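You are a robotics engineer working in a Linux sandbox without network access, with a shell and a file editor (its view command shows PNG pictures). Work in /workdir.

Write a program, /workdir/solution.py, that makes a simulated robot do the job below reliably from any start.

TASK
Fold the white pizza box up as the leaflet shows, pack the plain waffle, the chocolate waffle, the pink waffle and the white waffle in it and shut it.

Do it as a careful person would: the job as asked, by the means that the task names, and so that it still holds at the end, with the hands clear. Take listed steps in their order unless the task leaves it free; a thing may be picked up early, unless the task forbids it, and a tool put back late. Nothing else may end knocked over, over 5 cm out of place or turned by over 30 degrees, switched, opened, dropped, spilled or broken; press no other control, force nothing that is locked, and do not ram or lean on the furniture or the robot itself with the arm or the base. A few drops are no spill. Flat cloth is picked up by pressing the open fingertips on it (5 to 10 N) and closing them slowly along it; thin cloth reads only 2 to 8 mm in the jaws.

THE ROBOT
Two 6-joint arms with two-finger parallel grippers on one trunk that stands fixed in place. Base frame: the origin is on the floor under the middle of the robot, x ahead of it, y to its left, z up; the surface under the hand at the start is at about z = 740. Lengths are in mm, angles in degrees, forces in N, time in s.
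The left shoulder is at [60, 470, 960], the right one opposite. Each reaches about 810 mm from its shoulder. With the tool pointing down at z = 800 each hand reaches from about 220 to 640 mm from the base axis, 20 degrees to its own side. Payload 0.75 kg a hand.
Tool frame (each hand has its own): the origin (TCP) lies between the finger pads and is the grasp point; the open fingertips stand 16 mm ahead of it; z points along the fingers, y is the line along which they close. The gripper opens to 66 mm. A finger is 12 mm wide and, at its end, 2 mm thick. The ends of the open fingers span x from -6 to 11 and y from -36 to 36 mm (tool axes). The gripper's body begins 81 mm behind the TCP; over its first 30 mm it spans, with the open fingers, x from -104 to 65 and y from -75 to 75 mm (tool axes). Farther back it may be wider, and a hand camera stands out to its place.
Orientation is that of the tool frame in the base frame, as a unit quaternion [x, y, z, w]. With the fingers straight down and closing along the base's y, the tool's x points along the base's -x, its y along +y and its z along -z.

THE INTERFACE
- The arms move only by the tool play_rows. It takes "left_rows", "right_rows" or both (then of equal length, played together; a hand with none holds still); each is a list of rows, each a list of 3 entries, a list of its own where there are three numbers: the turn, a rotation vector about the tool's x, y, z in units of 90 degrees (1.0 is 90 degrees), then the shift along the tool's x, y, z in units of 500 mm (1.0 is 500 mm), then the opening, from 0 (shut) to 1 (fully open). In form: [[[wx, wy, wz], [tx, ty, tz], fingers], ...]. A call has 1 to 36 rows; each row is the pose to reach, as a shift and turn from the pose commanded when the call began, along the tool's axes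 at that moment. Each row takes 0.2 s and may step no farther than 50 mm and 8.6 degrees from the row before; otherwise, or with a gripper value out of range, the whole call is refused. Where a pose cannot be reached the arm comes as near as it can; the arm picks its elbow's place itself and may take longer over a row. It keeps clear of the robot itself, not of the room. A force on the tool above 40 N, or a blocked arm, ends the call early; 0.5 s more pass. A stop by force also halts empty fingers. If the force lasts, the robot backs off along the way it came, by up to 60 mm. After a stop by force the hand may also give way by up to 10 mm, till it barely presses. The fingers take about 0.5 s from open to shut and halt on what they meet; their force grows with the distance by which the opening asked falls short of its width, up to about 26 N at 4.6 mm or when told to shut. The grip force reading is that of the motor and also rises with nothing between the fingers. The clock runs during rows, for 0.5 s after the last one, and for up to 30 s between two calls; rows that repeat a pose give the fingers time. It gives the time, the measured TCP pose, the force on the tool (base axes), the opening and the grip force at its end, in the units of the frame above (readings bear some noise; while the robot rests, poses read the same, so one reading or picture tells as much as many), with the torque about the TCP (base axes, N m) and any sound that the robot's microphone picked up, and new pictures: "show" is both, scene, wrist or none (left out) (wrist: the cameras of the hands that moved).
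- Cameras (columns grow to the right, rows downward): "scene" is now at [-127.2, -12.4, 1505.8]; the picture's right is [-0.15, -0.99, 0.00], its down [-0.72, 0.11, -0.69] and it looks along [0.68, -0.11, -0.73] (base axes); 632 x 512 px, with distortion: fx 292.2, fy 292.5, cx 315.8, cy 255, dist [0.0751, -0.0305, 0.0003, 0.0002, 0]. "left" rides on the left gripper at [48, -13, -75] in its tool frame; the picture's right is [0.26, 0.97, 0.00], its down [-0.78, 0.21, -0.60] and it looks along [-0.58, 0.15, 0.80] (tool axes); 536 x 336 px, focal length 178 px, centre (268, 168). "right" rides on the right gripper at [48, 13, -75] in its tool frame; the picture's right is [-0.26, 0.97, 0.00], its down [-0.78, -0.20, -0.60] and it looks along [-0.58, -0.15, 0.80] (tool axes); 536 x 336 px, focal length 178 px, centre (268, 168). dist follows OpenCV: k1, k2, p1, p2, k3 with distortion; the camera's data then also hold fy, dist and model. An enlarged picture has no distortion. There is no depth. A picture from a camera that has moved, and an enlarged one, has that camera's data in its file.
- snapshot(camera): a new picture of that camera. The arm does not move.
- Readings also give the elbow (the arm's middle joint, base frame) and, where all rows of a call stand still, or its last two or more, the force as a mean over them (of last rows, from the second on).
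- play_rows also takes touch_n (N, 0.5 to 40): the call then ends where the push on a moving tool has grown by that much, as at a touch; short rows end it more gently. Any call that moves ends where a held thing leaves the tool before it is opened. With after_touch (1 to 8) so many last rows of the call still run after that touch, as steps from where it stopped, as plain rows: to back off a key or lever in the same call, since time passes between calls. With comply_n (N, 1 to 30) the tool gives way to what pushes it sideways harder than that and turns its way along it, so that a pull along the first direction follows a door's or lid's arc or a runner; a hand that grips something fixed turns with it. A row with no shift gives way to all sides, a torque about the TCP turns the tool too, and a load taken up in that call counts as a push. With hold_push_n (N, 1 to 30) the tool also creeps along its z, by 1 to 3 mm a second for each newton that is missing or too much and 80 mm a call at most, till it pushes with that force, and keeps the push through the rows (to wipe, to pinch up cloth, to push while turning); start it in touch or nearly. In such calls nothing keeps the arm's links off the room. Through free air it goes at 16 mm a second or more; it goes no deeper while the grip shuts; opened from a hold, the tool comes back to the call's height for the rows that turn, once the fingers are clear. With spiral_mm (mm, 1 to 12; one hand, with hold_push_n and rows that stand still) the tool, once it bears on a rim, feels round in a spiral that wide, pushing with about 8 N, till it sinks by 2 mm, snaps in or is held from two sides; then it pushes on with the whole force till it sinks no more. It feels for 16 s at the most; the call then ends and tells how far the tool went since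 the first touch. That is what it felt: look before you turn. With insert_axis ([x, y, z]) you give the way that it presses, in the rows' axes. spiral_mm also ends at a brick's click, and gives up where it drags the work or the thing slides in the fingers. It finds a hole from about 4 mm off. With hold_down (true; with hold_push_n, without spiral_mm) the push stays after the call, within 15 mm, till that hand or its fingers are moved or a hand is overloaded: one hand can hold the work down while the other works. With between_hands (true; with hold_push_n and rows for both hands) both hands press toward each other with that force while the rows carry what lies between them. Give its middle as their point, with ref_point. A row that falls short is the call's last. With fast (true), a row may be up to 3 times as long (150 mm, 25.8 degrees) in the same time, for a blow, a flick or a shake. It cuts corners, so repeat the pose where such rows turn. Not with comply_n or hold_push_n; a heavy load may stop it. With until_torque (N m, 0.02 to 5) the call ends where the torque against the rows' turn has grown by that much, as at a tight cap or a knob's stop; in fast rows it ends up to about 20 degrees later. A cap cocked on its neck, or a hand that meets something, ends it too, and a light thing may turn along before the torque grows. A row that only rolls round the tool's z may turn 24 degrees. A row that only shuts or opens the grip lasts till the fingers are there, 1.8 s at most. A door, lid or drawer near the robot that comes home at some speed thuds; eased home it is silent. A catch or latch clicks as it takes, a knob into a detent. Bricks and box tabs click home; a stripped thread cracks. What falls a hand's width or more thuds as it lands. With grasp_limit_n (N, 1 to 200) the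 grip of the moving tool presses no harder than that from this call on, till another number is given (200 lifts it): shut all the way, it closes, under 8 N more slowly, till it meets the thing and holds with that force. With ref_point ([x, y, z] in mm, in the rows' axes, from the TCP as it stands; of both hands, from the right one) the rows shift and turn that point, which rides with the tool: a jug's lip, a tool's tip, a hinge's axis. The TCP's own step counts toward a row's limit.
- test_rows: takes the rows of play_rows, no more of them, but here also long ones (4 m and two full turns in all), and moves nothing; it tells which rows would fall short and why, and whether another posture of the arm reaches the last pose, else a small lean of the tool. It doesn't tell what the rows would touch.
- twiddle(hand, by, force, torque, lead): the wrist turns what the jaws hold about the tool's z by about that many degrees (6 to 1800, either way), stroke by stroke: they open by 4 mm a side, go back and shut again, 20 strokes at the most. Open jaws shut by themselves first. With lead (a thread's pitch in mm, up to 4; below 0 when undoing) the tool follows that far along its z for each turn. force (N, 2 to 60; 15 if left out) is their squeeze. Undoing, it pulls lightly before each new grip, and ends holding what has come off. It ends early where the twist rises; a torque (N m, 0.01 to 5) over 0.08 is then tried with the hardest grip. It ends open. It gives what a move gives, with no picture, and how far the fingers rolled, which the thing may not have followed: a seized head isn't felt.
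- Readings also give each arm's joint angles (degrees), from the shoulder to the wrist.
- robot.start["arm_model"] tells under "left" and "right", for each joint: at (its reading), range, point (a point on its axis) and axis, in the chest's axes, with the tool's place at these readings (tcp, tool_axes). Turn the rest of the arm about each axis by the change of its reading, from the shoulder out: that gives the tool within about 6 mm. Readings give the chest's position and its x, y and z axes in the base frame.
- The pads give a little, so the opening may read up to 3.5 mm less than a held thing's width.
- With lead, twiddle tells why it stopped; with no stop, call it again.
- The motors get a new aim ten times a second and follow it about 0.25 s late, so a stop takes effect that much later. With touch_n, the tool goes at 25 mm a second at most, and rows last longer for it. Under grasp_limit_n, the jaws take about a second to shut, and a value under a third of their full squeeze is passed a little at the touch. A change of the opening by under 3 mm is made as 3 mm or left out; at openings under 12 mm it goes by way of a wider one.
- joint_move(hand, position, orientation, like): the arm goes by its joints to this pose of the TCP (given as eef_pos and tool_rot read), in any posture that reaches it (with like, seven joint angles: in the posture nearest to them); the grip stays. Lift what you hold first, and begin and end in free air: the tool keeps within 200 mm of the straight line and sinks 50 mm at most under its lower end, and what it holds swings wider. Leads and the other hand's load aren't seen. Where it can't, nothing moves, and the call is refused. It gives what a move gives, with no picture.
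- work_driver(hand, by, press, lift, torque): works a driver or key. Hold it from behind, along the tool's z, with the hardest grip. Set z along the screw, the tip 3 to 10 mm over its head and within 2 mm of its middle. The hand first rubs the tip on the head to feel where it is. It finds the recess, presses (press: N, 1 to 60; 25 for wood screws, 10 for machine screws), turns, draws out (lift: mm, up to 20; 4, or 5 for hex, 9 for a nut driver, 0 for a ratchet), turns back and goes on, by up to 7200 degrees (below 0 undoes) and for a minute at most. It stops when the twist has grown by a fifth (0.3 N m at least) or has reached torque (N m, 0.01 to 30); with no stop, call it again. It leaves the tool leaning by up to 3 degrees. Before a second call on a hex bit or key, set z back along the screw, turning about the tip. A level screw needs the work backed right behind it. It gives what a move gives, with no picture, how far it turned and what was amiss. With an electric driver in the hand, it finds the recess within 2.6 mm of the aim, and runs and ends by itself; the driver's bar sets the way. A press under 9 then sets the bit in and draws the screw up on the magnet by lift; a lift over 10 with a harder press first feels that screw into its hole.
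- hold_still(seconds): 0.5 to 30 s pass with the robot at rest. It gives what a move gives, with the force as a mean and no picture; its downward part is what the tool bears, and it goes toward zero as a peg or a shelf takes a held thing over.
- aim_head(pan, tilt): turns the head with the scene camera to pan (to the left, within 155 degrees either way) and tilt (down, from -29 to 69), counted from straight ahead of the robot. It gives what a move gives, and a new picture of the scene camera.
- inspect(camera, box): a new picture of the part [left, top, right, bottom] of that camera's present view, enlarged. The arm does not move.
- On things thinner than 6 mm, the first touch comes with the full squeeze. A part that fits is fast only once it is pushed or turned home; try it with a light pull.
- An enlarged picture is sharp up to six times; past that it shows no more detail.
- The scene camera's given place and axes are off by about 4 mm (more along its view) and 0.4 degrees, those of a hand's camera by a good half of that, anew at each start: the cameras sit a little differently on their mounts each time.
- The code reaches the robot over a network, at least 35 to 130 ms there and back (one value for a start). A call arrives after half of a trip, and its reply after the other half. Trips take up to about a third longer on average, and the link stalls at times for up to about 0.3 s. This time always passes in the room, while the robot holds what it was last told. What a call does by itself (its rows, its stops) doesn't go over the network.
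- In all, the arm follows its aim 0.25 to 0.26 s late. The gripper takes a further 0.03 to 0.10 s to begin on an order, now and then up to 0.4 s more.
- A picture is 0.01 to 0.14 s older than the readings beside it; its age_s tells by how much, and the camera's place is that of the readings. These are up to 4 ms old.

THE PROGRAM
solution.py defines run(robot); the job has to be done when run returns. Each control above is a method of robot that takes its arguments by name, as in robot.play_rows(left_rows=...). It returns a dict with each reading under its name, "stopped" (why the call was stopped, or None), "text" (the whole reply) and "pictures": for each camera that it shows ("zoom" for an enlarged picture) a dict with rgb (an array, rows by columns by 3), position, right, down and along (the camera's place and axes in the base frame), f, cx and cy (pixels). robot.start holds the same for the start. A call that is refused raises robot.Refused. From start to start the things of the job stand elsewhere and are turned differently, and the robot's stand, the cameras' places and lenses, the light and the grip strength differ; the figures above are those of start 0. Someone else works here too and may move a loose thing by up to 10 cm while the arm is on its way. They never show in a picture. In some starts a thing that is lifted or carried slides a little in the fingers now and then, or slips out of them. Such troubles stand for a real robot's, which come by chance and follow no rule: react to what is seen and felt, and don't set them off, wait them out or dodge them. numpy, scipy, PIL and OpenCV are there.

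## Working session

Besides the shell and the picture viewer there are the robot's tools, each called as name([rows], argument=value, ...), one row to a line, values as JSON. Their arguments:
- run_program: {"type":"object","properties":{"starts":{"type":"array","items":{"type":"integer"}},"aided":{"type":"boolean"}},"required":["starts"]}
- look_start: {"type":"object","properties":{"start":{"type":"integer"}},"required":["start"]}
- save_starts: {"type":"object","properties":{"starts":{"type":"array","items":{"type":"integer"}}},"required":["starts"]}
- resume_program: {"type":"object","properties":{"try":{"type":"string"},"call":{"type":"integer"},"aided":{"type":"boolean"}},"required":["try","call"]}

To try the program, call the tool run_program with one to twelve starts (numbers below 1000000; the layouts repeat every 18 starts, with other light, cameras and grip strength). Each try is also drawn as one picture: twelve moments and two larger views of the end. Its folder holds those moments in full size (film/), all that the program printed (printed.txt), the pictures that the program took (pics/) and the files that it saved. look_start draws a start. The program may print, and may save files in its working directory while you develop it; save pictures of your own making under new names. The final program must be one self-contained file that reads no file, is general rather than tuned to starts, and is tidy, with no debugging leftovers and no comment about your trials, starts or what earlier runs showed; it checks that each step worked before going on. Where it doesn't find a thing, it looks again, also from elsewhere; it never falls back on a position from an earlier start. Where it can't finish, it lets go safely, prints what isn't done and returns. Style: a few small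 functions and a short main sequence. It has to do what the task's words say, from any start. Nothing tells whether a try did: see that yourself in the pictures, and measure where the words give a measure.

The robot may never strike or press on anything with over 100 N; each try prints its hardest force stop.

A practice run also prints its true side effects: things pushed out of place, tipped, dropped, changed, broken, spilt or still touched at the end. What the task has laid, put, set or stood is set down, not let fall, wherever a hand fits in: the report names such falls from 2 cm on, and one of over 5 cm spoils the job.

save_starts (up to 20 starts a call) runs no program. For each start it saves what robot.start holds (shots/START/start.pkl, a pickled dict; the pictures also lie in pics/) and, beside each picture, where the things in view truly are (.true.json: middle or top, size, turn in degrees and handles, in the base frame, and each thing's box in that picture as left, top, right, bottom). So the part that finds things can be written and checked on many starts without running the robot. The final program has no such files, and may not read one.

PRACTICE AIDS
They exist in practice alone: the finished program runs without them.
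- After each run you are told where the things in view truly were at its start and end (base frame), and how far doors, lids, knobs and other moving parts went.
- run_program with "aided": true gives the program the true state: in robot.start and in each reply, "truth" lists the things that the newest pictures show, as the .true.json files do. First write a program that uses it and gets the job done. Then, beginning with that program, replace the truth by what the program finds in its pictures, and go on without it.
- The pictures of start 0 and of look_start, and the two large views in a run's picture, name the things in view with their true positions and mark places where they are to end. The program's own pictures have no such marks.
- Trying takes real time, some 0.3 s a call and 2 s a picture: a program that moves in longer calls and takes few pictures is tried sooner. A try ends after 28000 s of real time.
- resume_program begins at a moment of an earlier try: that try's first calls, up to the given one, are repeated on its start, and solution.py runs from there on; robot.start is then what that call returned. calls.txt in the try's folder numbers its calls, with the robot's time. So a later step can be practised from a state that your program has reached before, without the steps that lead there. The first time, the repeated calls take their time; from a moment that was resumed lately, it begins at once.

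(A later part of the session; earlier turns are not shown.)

```bash
cd /workdir && sed -n 420,830p solution.py
```

```text
            raise (Slip if "left the tool" in reason else Trouble)(reason)

    def jump(self, arm, p, R):
        """Goes through free air by the joints."""
        q = arm.joints(p, R)
        if q is None:
            raise Trouble(f"the {arm.name} arm cannot reach {p.round()}")
        told = arm.motor_pose(q - arm.yielding(q)[0])
        reply = self.call("joint_move", hand=arm.name, position=told[0].tolist(),
                          orientation=Rotation.from_matrix(told[1]).as_quat().tolist(), like=np.insert(q, 2, 0).tolist())
        arm.told, arm.aim = told, (p, R, arm.aim[2], FREE)
        self.check(reply)

    def play(self, paths, **options):
        """Plays the steps of one arm or both."""
        length = max(map(len, paths.values()))
        paths = {arm: (path + path[-1:] * length)[:length] for arm, path in paths.items()}
        orders = {arm: [(*arm.told, 0)] + arm.orders(path) for arm, path in paths.items()}
        cuts = [max(strides(*each[k:k + 2]) for each in orders.values()) for k in range(length)]
        ticks = [(k, (n + 1) / count) for k, count in enumerate(cuts) for n in range(count)]
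        for first in range(0, len(ticks), 36):
            part = ticks[first:first + 36]
            asked = {arm: [between(*each[k:k + 2], t) for k, t in part] for arm, each in orders.items()}
            reply = self.call("play_rows", **{arm.name + "_rows": arm.rows(each) for arm, each in asked.items()}, **options)
            for arm, path in paths.items():
                arm.told, arm.aim = asked[arm][-1][:2], path[part[-1][0]]
            self.check(reply)

    def move(self, arm, *waypoints, pace=25, **options):
        self.play({arm: arm.steps(*waypoints, pace=pace)}, **options)

    def grip(self, arm, width, force=200):
        """Moves the fingers alone."""
        reply = self.call("play_rows", **{arm.name + "_rows": [[[0, 0, 0], [0, 0, 0], width / OPEN]] * 2}, grasp_limit_n=force)
        arm.aim = (*arm.aim[:2], width, arm.aim[3])
        self.check(reply)

    def glance(self, arm):
        return arm.camera(View(self.call("snapshot", camera=arm.name)["pictures"][arm.name]))

    def face(self, pan, tilt):
        self.scene = View(self.call("aim_head", pan=pan, tilt=tilt)["pictures"]["scene"])

    def zoom(self, points, margin=8):
        """An enlarged scene picture that holds these points."""
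        pixels = self.scene.pixel(np.asarray(points))
        box = np.r_[np.maximum(pixels.min(0) - margin, 0), np.minimum(pixels.max(0) + margin, self.scene.size)]
        view = View(self.call("inspect", camera="scene", box=[int(v) for v in box])["pictures"]["zoom"])
        return view.nudged((self.head_error @ self.scene.axes.T).ravel())


# ---------------------------------------------------------------- the box as hinged panels

def mirrored(half):
    return half + [(-x, y) for x, y in half[::-1]]


# name: the panel it hangs on, a point of the crease, the way out from the crease, and the corners on the flat blank
PANELS = {
    "floor": (None, (0, 79), (0, -1), mirrored([(106.5, -79), (106.5, 79)])),
    "front": ("floor", (0, -79), (0, -1), mirrored([(108, -129), (108, -79)])),
    "ledge": ("front", (0, -129), (0, -1), mirrored([(104, -135.5), (104, -129)])),
    "liner": ("ledge", (0, -135.5), (0, -1), mirrored([(101.5, -183.5), (104, -135.5)])),
    "back": ("floor", (0, 79), (0, 1), mirrored([(107, 79), (107, 129.3)])),
    "lid": ("back", (0, 129.3), (0, 1), mirrored([(102.4, 129.3), (102.4, 277.2)])),
    "flap": ("lid", (0, 277.2), (0, 1), mirrored([(97.5, 277.2), (86, 317.8)])),
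}
for hand, s in (("right ", 1), ("left ", -1)):
    for name, parent, crease, outward, corners in (
            ("side", "floor", (106.5, 0), (1, 0), [(106.5, -75.7), (157, -75.7), (157, 75.7), (106.5, 75.7)]),
            ("front ear", hand + "side", (125, -75.7), (0, -1),
             [(110, -75.7), (110, -135.4), (145, -135.4), (155, -115.4), (155, -75.7)]),
            ("back ear", hand + "side", (125, 75.7), (0, 1), [(110, 75.7), (155, 75.7), (155, 113), (145, 133), (110, 133)]),
            ("wing", "lid", (102.4, 218), (1, 0),
             [(102.4, 136), (110, 137), (120, 143), (132, 158), (144.5, 182), (144.5, 254), (102.4, 270)])):
        PANELS[hand + name] = (parent, (s * crease[0], crease[1]), (s * outward[0], outward[1]),
                               [(s * x, y) for x, y in corners[::s]])
LOCKED = {"front": 90, "ledge": 80, "liner": 100, "left side": 89, "right side": 89, "left front ear": 88, "right front ear": 88}
LOOSE = [{"front": front, "ledge": ledge, "liner": liner} for front in range(0, 70, 4) for ledge, liner in
         [(0, 0), (0, 10)] + [(10, liner) for liner in range(10, 76, 8)] + [(30, 60), (30, 68), (50, 56), (46, 70)]]


class Box:
    """Where the box stands (x, y, yaw) and how far each panel is folded; the floor's fold is its tilt off the table."""

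    def __init__(self, pose, **folds):
        self.pose = vec(*pose)
        self.folds = dict.fromkeys(PANELS, 0.0) | folds

    def frame(self, name="floor"):
        """The turn and shift that take a panel from the flat blank to where it is."""
        if name is None:
            return turn(UP, self.pose[2]), vec(*self.pose[:2], TABLE)
        parent, crease, outward, _ = PANELS[name]
        (R, t), pivot = self.frame(parent), vec(*crease, CARD / 2)
        fold = turn((outward[1], -outward[0], 0), self.folds[name])
        return R @ fold, t + R @ (pivot - fold @ pivot)

    def point(self, points, name="floor"):
        R, t = self.frame(name)
        return np.asarray(points, float) @ R.T + t

    def way(self, direction, name="floor"):
        return self.frame(name)[0] @ direction

    def crease(self, name, along=0):
        """A point of a panel's crease, the way out along the unfolded panel, and the way that it folds."""
        parent, at, outward, _ = PANELS[name]
        out, up = self.way(vec(*outward, 0), parent), self.way(UP, parent)
        return self.point((*at, CARD / 2), parent) + along * np.cross(out, up), out, up

    def rims(self):
        return np.concatenate([self.point(RIMS[name][0][::3], name) for name in PANELS])

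    def folded(self, **folds):
        return Box(self.pose, **self.folds | folds)

    def locked(self):
        return self.folds["ledge"] == LOCKED["ledge"]

    def on_lid(self):
        """The box tipped back until its lid lies flat."""
        return self.folded(floor=self.folds["back"], lid=0)

    def for_work_on(self, name):
        """The box as it lies when it is pressed down beside a panel."""
        return self.on_lid() if PANELS[name][0] == "lid" else self.folded(floor=0)

    def rests(self):
        """The ways that the box may lie."""
        return [self.folded(floor=0)] + [self.on_lid()] * int(15 < self.folds["back"] < 60)

    def changed(self, names, by):
        """The box shifted and turned by the first three numbers, the named panels folded on by the others."""
        return Box(self.pose + by[:3], **self.folds | {name: self.folds[name] + d for name, d in zip(names, by[3:])})

    def pale(self, eye, rays):
        """Which rays from the eye end on a face of the card, not on a cut edge, in a slot or beside the box."""
        nearest, pale = np.full(len(rays), np.inf), np.zeros(len(rays), bool)
        for name, (normals, bounds, covered) in SOLIDS.items():
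            R, t = self.frame(name)
            start, ways = R.T @ (eye - t), rays @ R
            rate = ways @ normals.T + 1e-12
            meet = (bounds - normals @ start) / rate
            entry = np.where(rate < 0, meet, -np.inf)
            depth = entry.max(1)
            hit = (depth < np.where(rate > 0, meet, np.inf).min(1)) & (depth < nearest) & (depth > 0)
            x, y, _ = (start + depth[:, None] * ways).T
            slot = (name == "floor") & (np.abs(np.abs(x) - 59) < 18) & (np.abs(y + 72.35) < 2.35)
            nearest[hit], pale[hit] = depth[hit], (covered[entry.argmax(1)] & ~slot)[hit]
        return pale


def solid(name):
    """The planes that bound a panel, and which of them are covered with paper."""
    corners = np.array(PANELS[name][3], float)
    sides = np.roll(corners, -1, 0) - corners
    outward = unit(sides[:, ::-1] * (1, -1))
    joined = [any(cv2.pointPolygonTest(np.float32(other[3]), tuple(point), False) > 0 for other in PANELS.values())
              for point in corners + sides / 2 + outward]
    return (np.vstack([np.column_stack([outward, np.zeros(len(corners))]), UP, -UP]),
            np.r_[(outward * corners).sum(1), CARD, 0], np.array(joined + [True, True]))


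def both_rims(name):
    """Points on the rims of both faces of a panel, and the directions along the rims."""
    parts = [rim(np.array(PANELS[name][3], float))] + [rim(slot, 3) for slot in SLOTS if name == "floor"]
    points, along, _ = map(np.concatenate, zip(*parts))
    return np.vstack([points, points - CARD * UP]), np.vstack([along, along])


SOLIDS = {name: solid(name) for name in PANELS}
RIMS = {name: both_rims(name) for name in PANELS}


def outline(view, box, names=PANELS):
    """The rim points where pale card should end in the picture: panel by panel, and their pixels and ways out."""
    owner = np.concatenate([[name] * len(RIMS[name][0]) for name in names])
    flat = np.concatenate([RIMS[name][0] for name in names])
    points = np.concatenate([box.point(RIMS[name][0], name) for name in names])
    along = np.concatenate([RIMS[name][1] @ box.frame(name)[0].T for name in names])
    rays = points - view.place
    aside = np.cross(along, unit(rays))
    before, beyond = (box.pale(view.place, rays + step * unit(aside)) for step in (-0.4, 0.4))
    at, across = view.normals(points, along, np.where(before[:, None], aside, -aside))
    past_robot = view.place[0] + rays[:, 0] / rays[:, 2] * (PLATFORM[1] - view.place[2]) > PLATFORM[0] + 8
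    keep = (before != beyond) & view.shows(at) & (np.linalg.norm(aside, axis=1) > 0.3) & past_robot
    return owner[keep], flat[keep], at[keep], across[keep]


def contrast(view, at, across, span=1.5):
    fall = sample(view.paleness, at - span * across) - sample(view.paleness, at + span * across)
    return np.clip(fall / 0.2, 0, 1)


def placed_on(box, owner, flat):
    points = np.empty_like(flat)
    for name in set(owner):
        points[owner == name] = box.point(flat[owner == name], name)
    return points


def riders(name):
    """A panel and all that hang on it."""
    return [name] + [far for near, panel in PANELS.items() if panel[0] == name for far in riders(near)]


def scan_folds(view, box, guesses, inertia=0):
    """The guess at some folds, the first of them nearest the floor, under which their edges are best seen."""
    def support(guess):
        _, _, at, across = outline(view, box.folded(**guess), riders(next(iter(guess))))
        return (contrast(view, at, across) - 0.3).sum() - inertia * sum(abs(guess[name] - box.folds[name]) for name in guess)
    return max(guesses, key=support)


def scan_pose(view, box, names, shift, yaw):
    """The poses within these bounds at which the edges of these panels are best seen: the wider the bounds, the more."""
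    owner, flat, at, across = outline(view, box, names)
    points = (placed_on(box, owner, flat) - (*box.pose[:2], 0))[::3]
    shifts = np.array([(x, y, 0) for x, y in product(np.arange(-shift, shift + 1, 4.0), repeat=2)])
    turns = np.arange(-yaw, yaw + 0.1, 1.5)

    def support(by):
        moved = points @ turn(UP, by).T + (*box.pose[:2], 0) + shifts[:, None]
        return contrast(view, view.pixel(moved), across[::3] @ turn(UP, by)[:2, :2], 3.5).sum(1)
    changes, scores = np.vstack([shifts + by * UP for by in turns]), np.concatenate([support(by) for by in turns])
    for _ in range(1 + shift // 40):
        best = changes[scores.argmax()]
        scores[(np.abs(changes - best) < (14, 14, 10)).all(1)] = -1
        yield box.pose + best


def fit_box(view, box, names, reaches):
    """The box that best lies on the picture's edges if these panels may move, and the share of its edges seen there."""
    guess = box
    for reach in reaches:
        owner, flat, at, across = outline(view, box)
        found, ok = view.edges(at, across, reach, view.paleness)
        if ok.sum() < 20:
            return box, 0
        so_far = np.array([box.folds[name] - guess.folds[name] for name in names])

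        def residuals(by):
            points = placed_on(box.changed(names, by), owner[ok], flat[ok])
            return np.r_[misses(view, points, found[ok], across[ok]), (by[3:] + so_far) / 6]
        fit = least_squares(residuals, np.zeros(3 + len(names)), loss="soft_l1" if reach > 3 else "cauchy", f_scale=0.6,
                            max_nfev=8)
        box = box.changed(names, fit.x)
    return box, (np.abs(fit.fun[:ok.sum()]) < 1.2).sum() / len(at)


def recognised(view, box, guesses):
    """The box as the picture shows it, from a rough pose on, and the share of its edges that agree."""
    seen, _ = fit_box(view, box, (), (5, 3))
    if box.folds["floor"]:
        seen.folds |= scan_folds(view, seen, [{"floor": angle, "back": angle} for angle in range(16, 60, 2)])
    if guesses:
        seen.folds |= scan_folds(view, seen, guesses)
    settled = ["ledge", "lid", *(LOCKED if seen.locked() else ())]    # these change only with a guess
    bent = [name for name, (parent, *_) in PANELS.items()
            if name not in settled and (abs(seen.folds[name]) > 3 or seen.folds.get(parent, 0) > 20)]
    for name in bent:
        span = 30 if "ear" in name and seen.folds[name] < 30 else 15
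        seen.folds |= scan_folds(view, seen, [{name: seen.folds[name] + by} for by in range(-span, span + 1, 3)], 0.15)
    return fit_box(view, seen, bent, (2.5, 2))


def best_of(*sightings):
    return max(sightings, key=lambda seen: seen[1])


def sighting(rig, box, guesses, shift, yaw):
    """The best reading of a new picture, with the box within these bounds of its last pose."""
    view = rig.zoom(np.vstack([each.rims() for each in box.rests() + [box.folded(**guess) for guess in guesses]]), 12 + shift / 2)
    doubtful = riders(next(iter(guesses[0]))) if guesses and shift > 16 else ()
    steady = [name for name in PANELS if name not in doubtful]
    return best_of(*(recognised(view, Box(pose, **rest.folds), guesses)
                     for rest in box.rests() for pose in scan_pose(view, rest, steady, shift, yaw)))


def look(rig, box, guesses=()):
    """Brings the box up to date from a picture; the guesses are for panels that have just been moved."""
    park(rig)
    seen, share = sighting(rig, box, guesses, 16, 6)
    if share < 0.75:
        seen, share = best_of((seen, share), sighting(rig, seen, guesses, 8, 3))
    for viewpoint in VIEWPOINTS:
        if share < (0.5 if seen.folds["lid"] > 80 else 0.6):    # a shut box has many of its edges in shadow
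            rig.face(*viewpoint)
            seen, share = best_of((seen, share), sighting(rig, sighting(rig, box, guesses, 140, 36)[0], guesses, 8, 3))
    if share < 0.72 and seen.locked() and seen.folds["back"] < 80:    # the tabs may have left their slots
        loose, more = sighting(rig, seen, LOOSE, 16, 6)
        if more > max(0.77, share + 0.1):
            seen, share = loose, more
    if share < 0.5:
        raise Trouble("the box cannot be made out")
    box.pose, box.folds = seen.pose, seen.folds
    rig.ceiling = max(rest.rims()[:, 2].max() for rest in box.rests()) + 25


# ---------------------------------------------------------------- measuring the robot against the blank

VIEWPOINTS = [(0.0, 55.0), (-18.0, 48.0), (18.0, 62.0)]
SIGHTS = [(-110, 120, 10, 0, 0), (110, 110, 25, 20, 45), (0, 150, 15, -30, -50),
          (-60, 100, 30, 35, -80), (70, 100, 25, -35, 80), (20, 130, 5, 0, 20)]
LIKELY_ERROR = np.r_[[3.0] * 6, [8.0] * 3, [0.4] * 3, [2.5] * 3, [0.3] * 3]


def park(rig):
    for arm in rig.arms:
        place = vec(290, -400 * arm.side, 1010)
        if np.linalg.norm(arm.aim[0] - place) > 1:
            rig.jump(arm, place, leaning(15 * arm.side, 10))


def fingers_in(view):
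    """Where the dark fingers hide the picture of a hand's camera."""
    dark = (cv2.GaussianBlur(view.rgb, (0, 0), 1).max(2) < 0.42 * np.percentile(view.rgb, 90)).astype(np.uint8)
    dark[:100] = 0
    return cv2.dilate(cv2.morphologyEx(dark, cv2.MORPH_OPEN, np.ones((7, 7))), np.ones((13, 13)))


def sighted_rim(view, pose, span):
    """The blank's edges as found by a camera that may be turned by `span` from its given axes."""
    edge, hidden = rim_at(pose), fingers_in(view)
    at, across = view.normals(*edge)
    near = view.shows(at, -20)
    rays = (edge[0][near] - view.place) @ view.axes
    grid = np.stack(np.meshgrid(*[np.arange(-span, span + 0.1)] * 3), -1).reshape(-1, 3)
    turned = rays @ spin(grid)
    at = turned[..., :2] / np.maximum(turned[..., 2:], 1) * view.focal + view.centre
    light = gaussian_filter(view.light, 1.3)
    drop = np.clip(sample(light, at - 2.5 * across[near]) - sample(light, at + 2.5 * across[near]), -0.3, 0.3)
    nudge = np.r_[0, 0, 0, view.axes @ grid[(drop * view.shows(at) * (sample(hidden, at) == 0)).sum(1).argmax()]]
    for reach in (7, 4, 2.5, 2):
        at, across = view.nudged(nudge).normals(*edge)
        found, ok = view.edges(at, across, reach)
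        ok &= sample(hidden, at) == 0
        seen = edge[0][ok], found[ok], across[ok]
        fit = least_squares(lambda n: np.r_[misses(view.nudged(n), *seen), n * ([0.03] * 3 + [0.1] * 3)], nudge,
                            loss="cauchy", f_scale=max(0.4, reach / 5))
        nudge = fit.x
    return seen, (np.abs(fit.fun) < 0.8).sum()


def fit_arm(arm, sights):
    """Sets the arm's error to what best explains its pictures; gives the share of edge points that agree."""
    def residuals(error, scale):
        off = np.concatenate([misses(arm.camera(view, q, error), *seen) for view, q, seen in sights])
        return np.r_[np.sign(off) * scale * np.sqrt(np.log1p((off / scale) ** 2)), 0.5 * error / LIKELY_ERROR]
    for scale in (3, 0.5):
        fit = least_squares(residuals, arm.error, x_scale=LIKELY_ERROR, args=(scale,), max_nfev=30)
        arm.error = fit.x
    return np.mean(np.abs(fit.fun) < 0.56)


def show_blank(rig, arm, pose, aside, height, lean, swing, roll):
    """A picture of the blank from the hand's camera, and the motor angles that go with it."""
    p = placed(pose, (0, 66, height)) + (-70, aside - 40 * arm.side, 0)
    R = leaning(bearing(p - arm.shoulder) + swing, lean, roll)
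    while arm.joints(p, R) is None or arm.joints(p, R)[2] < 50:
        p[:2] += 20 * unit(arm.shoulder - p)[:2]
    rig.jump(arm, p, R)
    rig.call("hold_still", seconds=0.5)
    return rig.glance(arm), arm.q


def calibrate(arm, pose, shots):
    """Tells whether one error of the arm explains all its pictures of the blank."""
    for span in (7, 4, 1):
        matches = [(view, q, *sighted_rim(arm.camera(view, q), pose, span)) for view, q in shots]
        sights = [match[:3] for match in matches if match[3] > 60]
        if len(sights) < 4:
            return False
        agreement = fit_arm(arm, sights)
    return agreement > 0.75


def fit_head(view, pose):
    """The blank's pose and the camera's nudge that best explain a picture, and the share of the outline that agrees."""
    best = np.r_[pose, np.zeros(6)]
    for reach in (5, 3, 2):
        at, across = view.nudged(best[3:]).normals(*rim_at(best[:3]))
        found, ok = view.edges(at, across, reach)
        fit = least_squares(lambda v: np.r_[misses(view.nudged(v[3:]), placed(v[:3], BLANK_RIM[0][ok]), found[ok], across[ok]),
                                            v[3:] * ([0.25] * 3 + [3] * 3)], best, loss="cauchy", f_scale=reach / 5)
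        best = fit.x
    return best[:3], best[3:], (np.abs(fit.fun[:-6]) < 1.2).sum() / len(at)


def survey(rig):
    """Finds the flat blank, and corrects the scene camera by the blank's known size."""
    for viewpoint in VIEWPOINTS:
        rig.face(*viewpoint)
        pose = fit_rim(rig.scene, rough_blank(rig.scene), (3, 2))
        view = rig.zoom(rim_at(pose)[0])
        pose, nudge, share = fit_head(view, fit_rim(view, pose, (8, 4, 2)))
        if share > 0.6:
            rig.head_error = nudge.reshape(2, 3) @ rig.scene.axes
            return Box(pose)
    raise Trouble("the flat box cannot be found")


def set_up(rig):
    """Finds the box and measures both arms against it, again if it was moved meanwhile."""
    park(rig)
    box = survey(rig)
    rig.white = np.median(rig.scene.from_above(*(c + np.arange(-40.0, 40) for c in box.pose[:2]), TABLE + CARD), (0, 1))
    look(rig, box)
    for arm in rig.arms:
        for varied in (1, -1, 0.6, -0.6):
```

```bash
cd /workdir && sed -n 830,1240p solution.py
```

```text
        for varied in (1, -1, 0.6, -0.6):
            before, arm.error = box.pose, np.zeros(18)
            shots = [show_blank(rig, arm, before, aside * varied, *rest) for aside, *rest in SIGHTS]
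            look(rig, box)
            if np.abs(box.pose - before).max() < 1.5 and calibrate(arm, before, shots):
                break
        else:
            raise Trouble(f"the {arm.name} arm cannot be measured")
    return box


# ---------------------------------------------------------------- choosing how a hand comes at its work

HAND = np.array([(0, 52, -97, 24), (0, -52, -97, 24), (0, 0, -105, 38), (-72, 0, -100, 34),
                 (46, 0, -92, 22), (-30, 0, -140, 40), (0, 0, -150, 40), (0, 0, -200, 42)], float)
SLANTS = [vec(x, y, 1) for x, y in product(np.tan(np.radians(np.arange(-44, 45, 11))), repeat=2) if np.hypot(x, y) < 1.1]


def bulk(arm, q, p, R, width=0, push=None):
    """The hand and the forearm as balls (x, y, z, radius)."""
    upper = turn(UP, arm.side * q[0]) @ turn(Y, q[1])
    elbow, wrist = arm.shoulder + upper @ vec(60, 0, 300), p - 200 * R[:, 2]
    hand = np.vstack([HAND, (0, width / 2, -55, 28), (0, -width / 2, -55, 28)])
    forearm = [(*(wrist + t * (elbow - wrist)), 40) for t in (0.2, 0.4, 0.6)]
    return np.vstack([np.column_stack([p + hand[:, :3] @ R.T, hand[:, 3]]), forearm])


def bulk_along(arm, poses):
    joints = [arm.joints(*pose[:2]) for pose in poses]
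    return np.vstack([bulk(arm, q, *pose[:2]) for q, pose in zip(joints, poses) if q is not None])


def gap(balls, others):
    return (np.linalg.norm(balls[:, None, :3] - others[:, :3], axis=2) - balls[:, 3:] - others[:, 3]).min()


def awkwardness(arm, poses, card=None, other=None, room=18):
    """How hard the poses are on the arm, and how near they bring it to the robot, the table, the card and the other arm."""
    joints = [arm.joints(p, R) for p, R, *_ in poses]
    if any(q is None for q in joints):
        return np.inf
    low, high = np.min(joints, 0), np.abs(joints).max(0)
    balls = np.vstack([bulk(arm, q, *pose[:2]) for pose, q in zip(poses, joints)])
    asked = np.vstack([bulk(arm, q, *arm.motor_pose(q), *pose[2:]) for pose, q in zip(poses, joints)])
    spare = (np.linalg.norm(np.maximum(asked[:, [0, 2]] - PLATFORM, 0), axis=1) - asked[:, 3]).min() - room - arm.caution
    height = balls[:, 2] - balls[:, 3] - TABLE
    wanting = [3 * (22 - low[4]), 62 - low[2], high[5] - 130, high[3] - 90, high[4] - 105,
               -4 * spare, -20 * (spare + 8), 4 * (15 - height.min())]
    if card is not None:
        offsets = (balls[:, None, :3] - card) ** 2
        astray = offsets[..., :2].sum(2).min(1) > 60 ** 2    # beside the box other things may lie
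        wanting += [3 * (8 - (np.sqrt(offsets.sum(2).min(1)) - balls[:, 3]).min()), 3 * (40 - height[astray].min(initial=40))]
    if other is not None:
        wanting.append(2 * (35 - gap(balls, other)))
    return np.maximum(wanting, 0).sum()


def cheapest(options):
    """Of options (cost, ...), the one that costs least."""
    return min(options, key=lambda option: option[0], default=(np.inf,))


def feasible(option):
    if option[0] > 200:
        raise Trouble("there is no way for the hand to get there")
    return option[1:]


def easiest(choices, cost):
    return feasible(cheapest((cost(*choice), *choice) for choice in choices))


def tip_at(point, R):
    """The pose with the shut fingertips at a point, or as low as they come over the card there."""
    return vec(*point[:2], max(point[2], TABLE + CARD + droop(R))) - R @ fingertip(), R


def approach(arm, box, points, behind=None, other=None, room=18):
    """The cost and the poses of the shut hand along points, leaning by the vectors `behind` (degrees) if it can."""
    card, each = box.rims(), np.arange(len(points))
    keys = np.unique(np.linspace(0, each[-1], 4).round().astype(int))

    def cost(k, slant, closing):
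        upright = 0.25 * np.degrees(np.arccos(unit(slant)[2]))
        back = 0 if behind is None else sum(max(0, np.linalg.norm(b) - np.degrees(np.arctan(slant @ unit(b))))
                                           for b in behind[k] if b.any())
        return upright + back + awkwardness(arm, [tip_at(points[k], attitude(-slant, closing))], card, other, room)

    def course(closing):
        chosen = np.array([min(SLANTS, key=lambda slant: cost(k, slant, closing)) for k in keys])
        slants = np.column_stack([np.interp(each, keys, part) for part in chosen.T])
        return (max(cost(k, slants[k], closing) for k in each),
                [tip_at(point, attitude(-slant, closing)) for point, slant in zip(points, slants)])
    return cheapest(course(box.way(d, None)) for d in (X, -X, Y, -Y))


def pin(arm, box, points, other):
    """The cost and the pose of pressing shut fingertips on one of these points, out of the other arm's way."""
    options = [approach(arm, box, [point], other=other, room=36) for point in points]
    return cheapest((cost + 3 * k, poses[0]) for k, (cost, poses) in enumerate(options))


# ---------------------------------------------------------------- basic moves

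NEAR, FAR = 435, 385    # how far ahead the box stands for work on its near and on its far half
PACKING = (385, -62)


def come_down(rig, arm, p, R, width, height=65):
    """Brings the hand from its own side over a pose and lowers it there, the last millimetres slowly."""
    height = max(height, rig.ceiling - p[2])
    rig.jump(arm, arm.above(p, R, height + 55, 60), R)
    rig.move(arm, (arm.above(p, R, height, 0), R, width), (), (p + 8 * UP,), pace=14)
    rig.move(arm, (p + UP,), (p,), pace=3)


def rise(rig, arm, least=65):
    p, R, *_ = arm.aim
    height = max(least, rig.ceiling - p[2])
    rig.move(arm, (None, None, None, FREE), (p + 5 * UP,), (arm.above(p, R, least, 0),), (arm.above(p, R, height, 0),),
             (arm.above(p, R, height + 45, 55),), pace=14)


def work_loose(rig, arm):
    """Draws shut fingertips a little way off the card; where they have dug in, rolling them to and fro prises them out."""
    R = arm.pose()[1]
    tip = arm.tip() + 16 * unit(UP - R[:, 2])
    for roll in (0, 25, -25, 50, -50, 65, -65, 0):
        rolled = turn(R[:, 2], roll) @ R
        with suppress(Trouble):
            rig.move(arm, (tip - rolled @ fingertip(), rolled, None, FREE), (), pace=5)
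        if np.linalg.norm(tip - arm.tip()) < 6 and arm.force[2] > -10:
            break


def press(rig, arm, force):
    """Pushes down with about this force; the joints' friction adds a few newtons to the reading."""
    push = max(0.5 * force, -arm.aim[3][2])
    for _ in range(3):
        rig.move(arm, (None, None, None, -push * UP), (), pace=2)
        if arm.lag()[2] > 12:
            raise Trouble("there is nothing under the fingers")
        missing = force + 4 - arm.force[2]
        if abs(missing) < 3:
            break
        push = np.clip(push + 0.8 * missing, 0.2 * force, 1.4 * force)


def regain(rig, waypoints):
    """A slip stops both arms; takes them on to where they were to be."""
    for _ in range(6):
        with suppress(Slip):
            return rig.play({arm: arm.steps(*each, pace=8) for arm, each in waypoints.items()})
    raise Trouble("the card keeps slipping")


def carry(rig, paths, most=6, jam=21):
    """Leads the hands through steps against a springy load, pushing harder where they lag; backs out of a jam."""
    extra, held = dict.fromkeys(paths, FREE), {arm: arm.aim for arm in rig.arms}
    for first in range(1, max(map(len, paths.values())) + 3, 3):
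        part = {arm: [path[min(k, len(path) - 1)] for k in range(first, first + 3)] for arm, path in paths.items()}
        part = {arm: [(p, R, width, push + extra[arm]) for p, R, width, push in part[arm]] for arm in paths}
        try:
            rig.play({arm: arm.steps(*part[arm], pace=12) for arm in paths})
            if max(np.hypot(*arm.force[:2]) for arm in paths) > jam:
                raise Trouble("the card has jammed")
        except Slip:
            regain(rig, {arm: part[arm][-1:] if arm in paths else [held[arm]] for arm in rig.arms})
        except Trouble:
            rig.play({arm: arm.steps(*[(*step[:3], FREE) for step in path[:first][::-1]], pace=12) for arm, path in paths.items()})
            raise
        for arm in paths:
            extra[arm] = capped(extra[arm] + 0.6 * arm.lacking(), most)


def let_go(rig):
    """Takes the hands off the work, back along their fingers, and parks them."""
    for arm in sorted(rig.arms, key=lambda arm: (arm.width < 1, -arm.aim[3][2])):
        p, R = arm.pose()
        if p[2] < TABLE + 200:
            with suppress(Trouble):
                rig.move(arm, (p, R, None, FREE))
                for width in (min(arm.width + 14, OPEN), OPEN) if arm.width > 1 else ():
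                    rig.grip(arm, width)
            if arm.width < 1:
                work_loose(rig, arm)
            with suppress(Trouble):
                rig.move(arm, (p - 30 * R[:, 2], R), pace=10)
            with suppress(Trouble):
                rise(rig, arm)
    with suppress(Trouble):
        park(rig)


def achieve(rig, box, goal, done, act, guesses=(), tries=4):
    """Acts and looks until the goal is seen to be met; `act` is told how often it has been tried."""
    for tried in range(tries):
        if done():
            return
        try:
            act(tried)
        except Trouble:
            let_go(rig)
        look(rig, box, guesses)
    if not done():
        raise Trouble(f"could not {goal}")


def standing(box):
    return [name for name in ("left side", "right side", "front") if box.folds[name] > 66]


def tow(rig, box, goal):
    """Takes a standing wall between the fingers and draws the box by it to a goal (x, y, yaw, tilt of the floor)."""
    change = vec(*(goal[:2] - box.pose[:2]), wrap(goal[2] - box.pose[2]), goal[3] - box.folds["floor"])
    count = int(max(np.abs(change * (1, 1, 2.5, 4)).max() / 10, 1)) + 1
    stages = [box.changed(["floor"], change * t) for t in np.linspace(0, 1, count)]

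    def poses(name, along, aside, finger, stages):
        for stage in stages:
            crease, out, up = stage.crease(name, along)
            yield crease + 36 * up - 3 * (name == "front") * out, turn(out, aside) @ attitude(-up, finger * out)

    def cost(arm, name, along, aside, finger):
        first, *others, last = poses(name, along, aside, finger, stages[:-1:5] + stages[-1:])
        return (awkwardness(arm, [(*first, 46), *others, (*last, 32)]) + 0.3 * abs(aside) + 0.2 * abs(along)
                + 3 * min(box.folds[name] - 85, 0) + (20 if name == "front" else 2 * abs(change[3])))
    arm, *stance = easiest(product(rig.arms, standing(box), (0, 30, -30), range(-40, 41, 10), (-1, 1)), cost)
    path, (_, out, up) = list(poses(*stance, stages)), box.crease(stance[0])
    over = path[0][0] + 42 * polar(box.folds[stance[0]])[0] * out
    come_down(rig, arm, over + 35 * up, path[0][1], 38, 30)
    rig.move(arm, (over,), (), pace=6)
    rig.move(arm, (*path[0], 0), (), (), (), (), (), grasp_limit_n=14 if stance[0] == "front" else 200)
    if not 0.8 < arm.width < 12:
        raise Trouble("the wall is not between the fingers")
    try:
        rig.move(arm, *path, (), pace=10)
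    finally:
        p, R = arm.pose()
        box.pose = stages[np.argmin([np.linalg.norm(p - at) + np.linalg.norm(spin_of(R.T @ S)) for at, S in path])].pose
    rig.grip(arm, 32)
    rig.move(arm, (path[-1][0] + 35 * stages[-1].way(UP),), pace=10)
    rise(rig, arm)


def bring(rig, box, goal, tries=4):
    def there():
        return np.all(np.abs(vec(*(goal[:2] - box.pose[:2]), wrap(goal[2] - box.pose[2]), goal[3] - box.folds["floor"])) < (18, 18, 6, 10))
    achieve(rig, box, "move the box", lambda: there() or not standing(box), lambda _: tow(rig, box, goal), tries=tries)


def lid_is_left(box):
    return box.way(Y)[1] > 0


def station(rig, box, name):
    """Where the arms can best work on a panel, with all the card clear of the waffles."""
    far = name == "flap" or name.startswith("right" if lid_is_left(box) else "left")
    ahead = FAR if far else NEAR - 15 * (name == "liner")
    if not lid_is_left(box):
        aside = max(125, rig.clear + 328)
        pose = ahead, aside, 180 + 0.4 * (aside - 120) * (name == "liner")
    elif box.folds["front"] > 80:
        pose = ahead, max(PACKING[1], rig.clear + 95), 0
    else:
        pose = ahead - 30, max(20, rig.clear + 197), 0
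    return vec(*pose, box.rests()[-1].folds["floor"] * (PANELS[name][0] == "lid"))


def to_station(rig, box, name):
    with suppress(Trouble):
        bring(rig, box, station(rig, box, name), 2)


# ---------------------------------------------------------------- folding a panel

# A panel's length; where along its crease it may be pinched, and where pushed; the angles that it is carried through
# and the fingertip's distance from the crease at each; how stiff it is; the force that shows it to be jammed;
# how long it is held; the least it must keep.
Fold = namedtuple("Fold", "length grips places angles radii strength jam dwell enough")
FOLDS = {
    "side": Fold(50.5, (0, 30, -30, 55, -55), (45, -45), (5, 9, 48, 90, 150), (59, 46, 42, 41, 38), 1, 21, 10, 77),
    "ear": Fold(None, (), (0,), (-70, -38, 90, 155), (49, 49, 45, 44), 0.4, 14, 0.5, 75),
    "front": Fold(55, (), (0, 30, -30), (5, 9, 48, 86), (72, 48, 44, 42), 1.4, 21, 3, None),
    "liner": Fold(48, (0,), (), (), (), None, None, None, None),
    "wing": Fold(42, (0, 15, -15), (0, 20, -20), (5, 9, 48, 90, 170), (51, 37, 33, 32, 32), 1, 21, 2, 86),
    "flap": Fold(41, (0, 15, -15), (0, 20, -20), (5, 9, 48, 90, 122), (50, 36, 32, 32, 31), 1, 21, 2, 56),
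}
FLOOR_SPOTS = [(0, 30, 0), (0, -30, 0), (0, 62, 0), (0, -62, 0), (40, 50, 0), (-40, 50, 0), (40, -50, 0), (-40, -50, 0)]
LID_SPOTS = [(0, 200, 0), (0, 170, 0), (30, 200, 0), (-30, 200, 0)]
# the hand's tilt, with its outer finger just clear of the table; its grip; its push inward, which keeps that finger on the edge
PINCHES = [(-2.4, 15, 5), (-2.4, 17, 8), (-2.7, 13, 6)]


def fold_of(name):
    return FOLDS[name.split()[-1]]


def pinching(box, name, along, lean, finger, tilt, inset, width, clear=0):
    """The pose of a hand whose inner fingertip stands just inside a panel's crease."""
    crease, out, _ = box.crease(name, along)
    R = turn(np.cross(out, UP), tilt) @ turn(out, lean) @ attitude(-UP, finger * out)
    return crease - inset * out + (CARD / 2 + clear + droop(R)) * UP - R @ fingertip(-finger, width), R


def plan_pinch(rig, box, name, tried=0):
    """The cost, the arm and its stance for a pinch; after misses other places along the crease are preferred."""
    fold, card, wide = fold_of(name), box.rims(), min(fold_of(name).length + 17, OPEN)

    def cost(arm, along, lean, finger):
        poses = [(*pinching(box, name, along, lean, finger, tilt, 5, wide), wide) for tilt in (-3, 15, 30, 38, 46)]
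        rank = (fold.grips.index(along) - tried // 2) % len(fold.grips)
        return abs(lean - (0, 10, -10, 0)[tried // 3]) + 3 * rank + awkwardness(arm, poses, card, room=25)
    return cheapest((cost(*choice), *choice) for choice in product(rig.arms, fold.grips, range(-30, 31, 5), (-1, 1)))


def pinch_up(rig, box, name, tried):
    """One fingertip pins the card just inside a flat panel's crease, the other meets the panel's edge and takes it up.

    Tells whether the edge stayed on the finger to the end.
    """
    arm, *stance = feasible(plan_pinch(rig, box, name, tried))
    level, squeeze, shove = PINCHES[tried % 3]
    if box.folds[name] > 5 and tried % 4 < 3:
        level = -1
    length, inward = fold_of(name).length, -shove * box.crease(name)[1]
    wide = min(length + 17, OPEN)
    inset = wide - length - 5.5
    hand = lambda tilt, width, clear=0: pinching(box, name, *stance, tilt, inset, width, clear)
    come_down(rig, arm, *hand(level, wide), wide)
    press(rig, arm, 24)
    down = arm.aim[3]
    rig.move(arm, (*hand(level, length + inset - 3), length + inset - 3, down + inward))
    rig.grip(arm, 0, squeeze)
    if arm.width < length - 2:
        raise Trouble("the finger has missed the edge")
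    push = lambda tilt: down * np.interp(tilt, (25, 46), (1, 0.6)) + inward * np.interp(tilt, (8, 20), (1, 0))
    tilts = np.r_[level + 2, level + 5, np.linspace(7, np.clip(51 - box.folds[name], 36, 46), 9)]
    with suppress(Slip):
        rig.move(arm, *[(*hand(tilt, arm.width - tilt / 10), 0, push(tilt)) for tilt in tilts], pace=45)
    (p, R), held = arm.pose(), length - 9 < arm.width < length + 5
    rig.move(arm, (p, R, arm.width + 1, FREE), (p + 4 * UP,), (p + 10 * UP, R, wide), hand(0, wide, 14), pace=12, grasp_limit_n=200)
    rise(rig, arm)
    return held


def lift(rig, box, name, least=15):
    """Breaks a flat panel's crease, so that a finger gets under it."""
    held = []

    def act(tried):
        to_station(rig, box, name)
        held.append(pinch_up(rig, box.for_work_on(name), name, tried))
    achieve(rig, box, f"get the {name} off the table", lambda: box.folds[name] > (6 if any(held) else least), act,
            [{name: angle} for angle in range(0, 44, 4)], 10)


def plan_sweep(rig, box, name):
    """The cost of sweeping a panel round, the arm for it with its steps, and the other hand's pose."""
    fold, box = fold_of(name), box.for_work_on(name)
    spots = box.point(LID_SPOTS, "lid") if PANELS[name][0] == "lid" else box.point(FLOOR_SPOTS)
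    first = max(fold.angles[0], box.folds[name] - 34) if "ear" in name else fold.angles[0]
    course = np.r_[first, np.linspace(first + 4, fold.angles[-1], int((fold.angles[-1] - first) / 8) + 1)]
    reach = np.interp(course, fold.angles, fold.radii)
    climb = np.interp(course, (-5, 60), (-7, 8)) * ("ear" in name)    # rubbing upward keeps an ear's corner off the floor
    shove = np.interp(course, (5, 9, 45, 85), (0, 5, 5, 0)) * ("ear" not in name)    # keeps the edge from sliding down the finger

    def option(arm, along):
        crease, out, up = box.crease(name, along)
        spokes = [c * out + s * up for c, s in zip(*polar(course))]
        fronts = [c * up - s * out for c, s in zip(*polar(course))]
        points = [crease + r * spoke - 3.5 * front + z * UP for r, spoke, front, z in zip(reach, spokes, fronts, climb)]
        level = lambda v: unit(v * (1, 1, 0) + 1e-3 * out)
        behind = [[10 * level(-front), level(spoke) * np.interp(angle, (30, 90), (34, 0)) * ("ear" in name)]
                  for angle, spoke, front in zip(course, spokes, fronts)]
        cost, poses = approach(arm, box, points, behind)
        if cost > 200:
            return (cost,)
        more, pinning = pin(rig.other(arm), box, spots, bulk_along(arm, poses))
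        pushes = np.array(fronts) * (fold.strength * (1.3 * np.maximum(course, 0) + 29) / reach)[:, None] - np.outer(shove, out)
        return cost + more + 3 * fold.places.index(along), arm, [(*pose, 0, push) for pose, push in zip(poses, pushes)], pinning
    return cheapest(option(*choice) for choice in product(rig.arms, fold.places))


def sweep(rig, box, name):
    """One hand pins the box, the other comes from behind a panel and carries it well past its place."""
    arm, path, pinning = feasible(plan_sweep(rig, box, name))
    other = rig.other(arm)
    come_down(rig, other, *pinning, 0)
    press(rig, other, 20)
    come_down(rig, arm, *path[0][:2], 0)
    rig.move(arm, path[1], (), pace=4)
    carry(rig, {arm: path[1:]}, jam=fold_of(name).jam)
    rig.call("hold_still", seconds=fold_of(name).dwell)
    rig.move(arm, *[(p, R, 0, FREE) for p, R, *_ in path[-2:len(path) // 3:-2]], pace=12)
    rise(rig, arm)
    rise(rig, other)


def outcomes(name):
    """How a panel may stand after a sweep, which also bends back the ears that hang on it."""
    ears = riders(name)[1:]
    return [{name: angle} | dict.fromkeys(ears, -bent) for angle in range(-48 * ("ear" in name), 120, 4)
            for bent in range(0, 1 + 48 * bool(ears and angle > 50), 12)]


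def fold_in(rig, box, name):
    def act(tried):
        if tried and "ear" not in name:
            with suppress(Trouble):
                lift(rig, box, name, 13 + 3 * tried)
```

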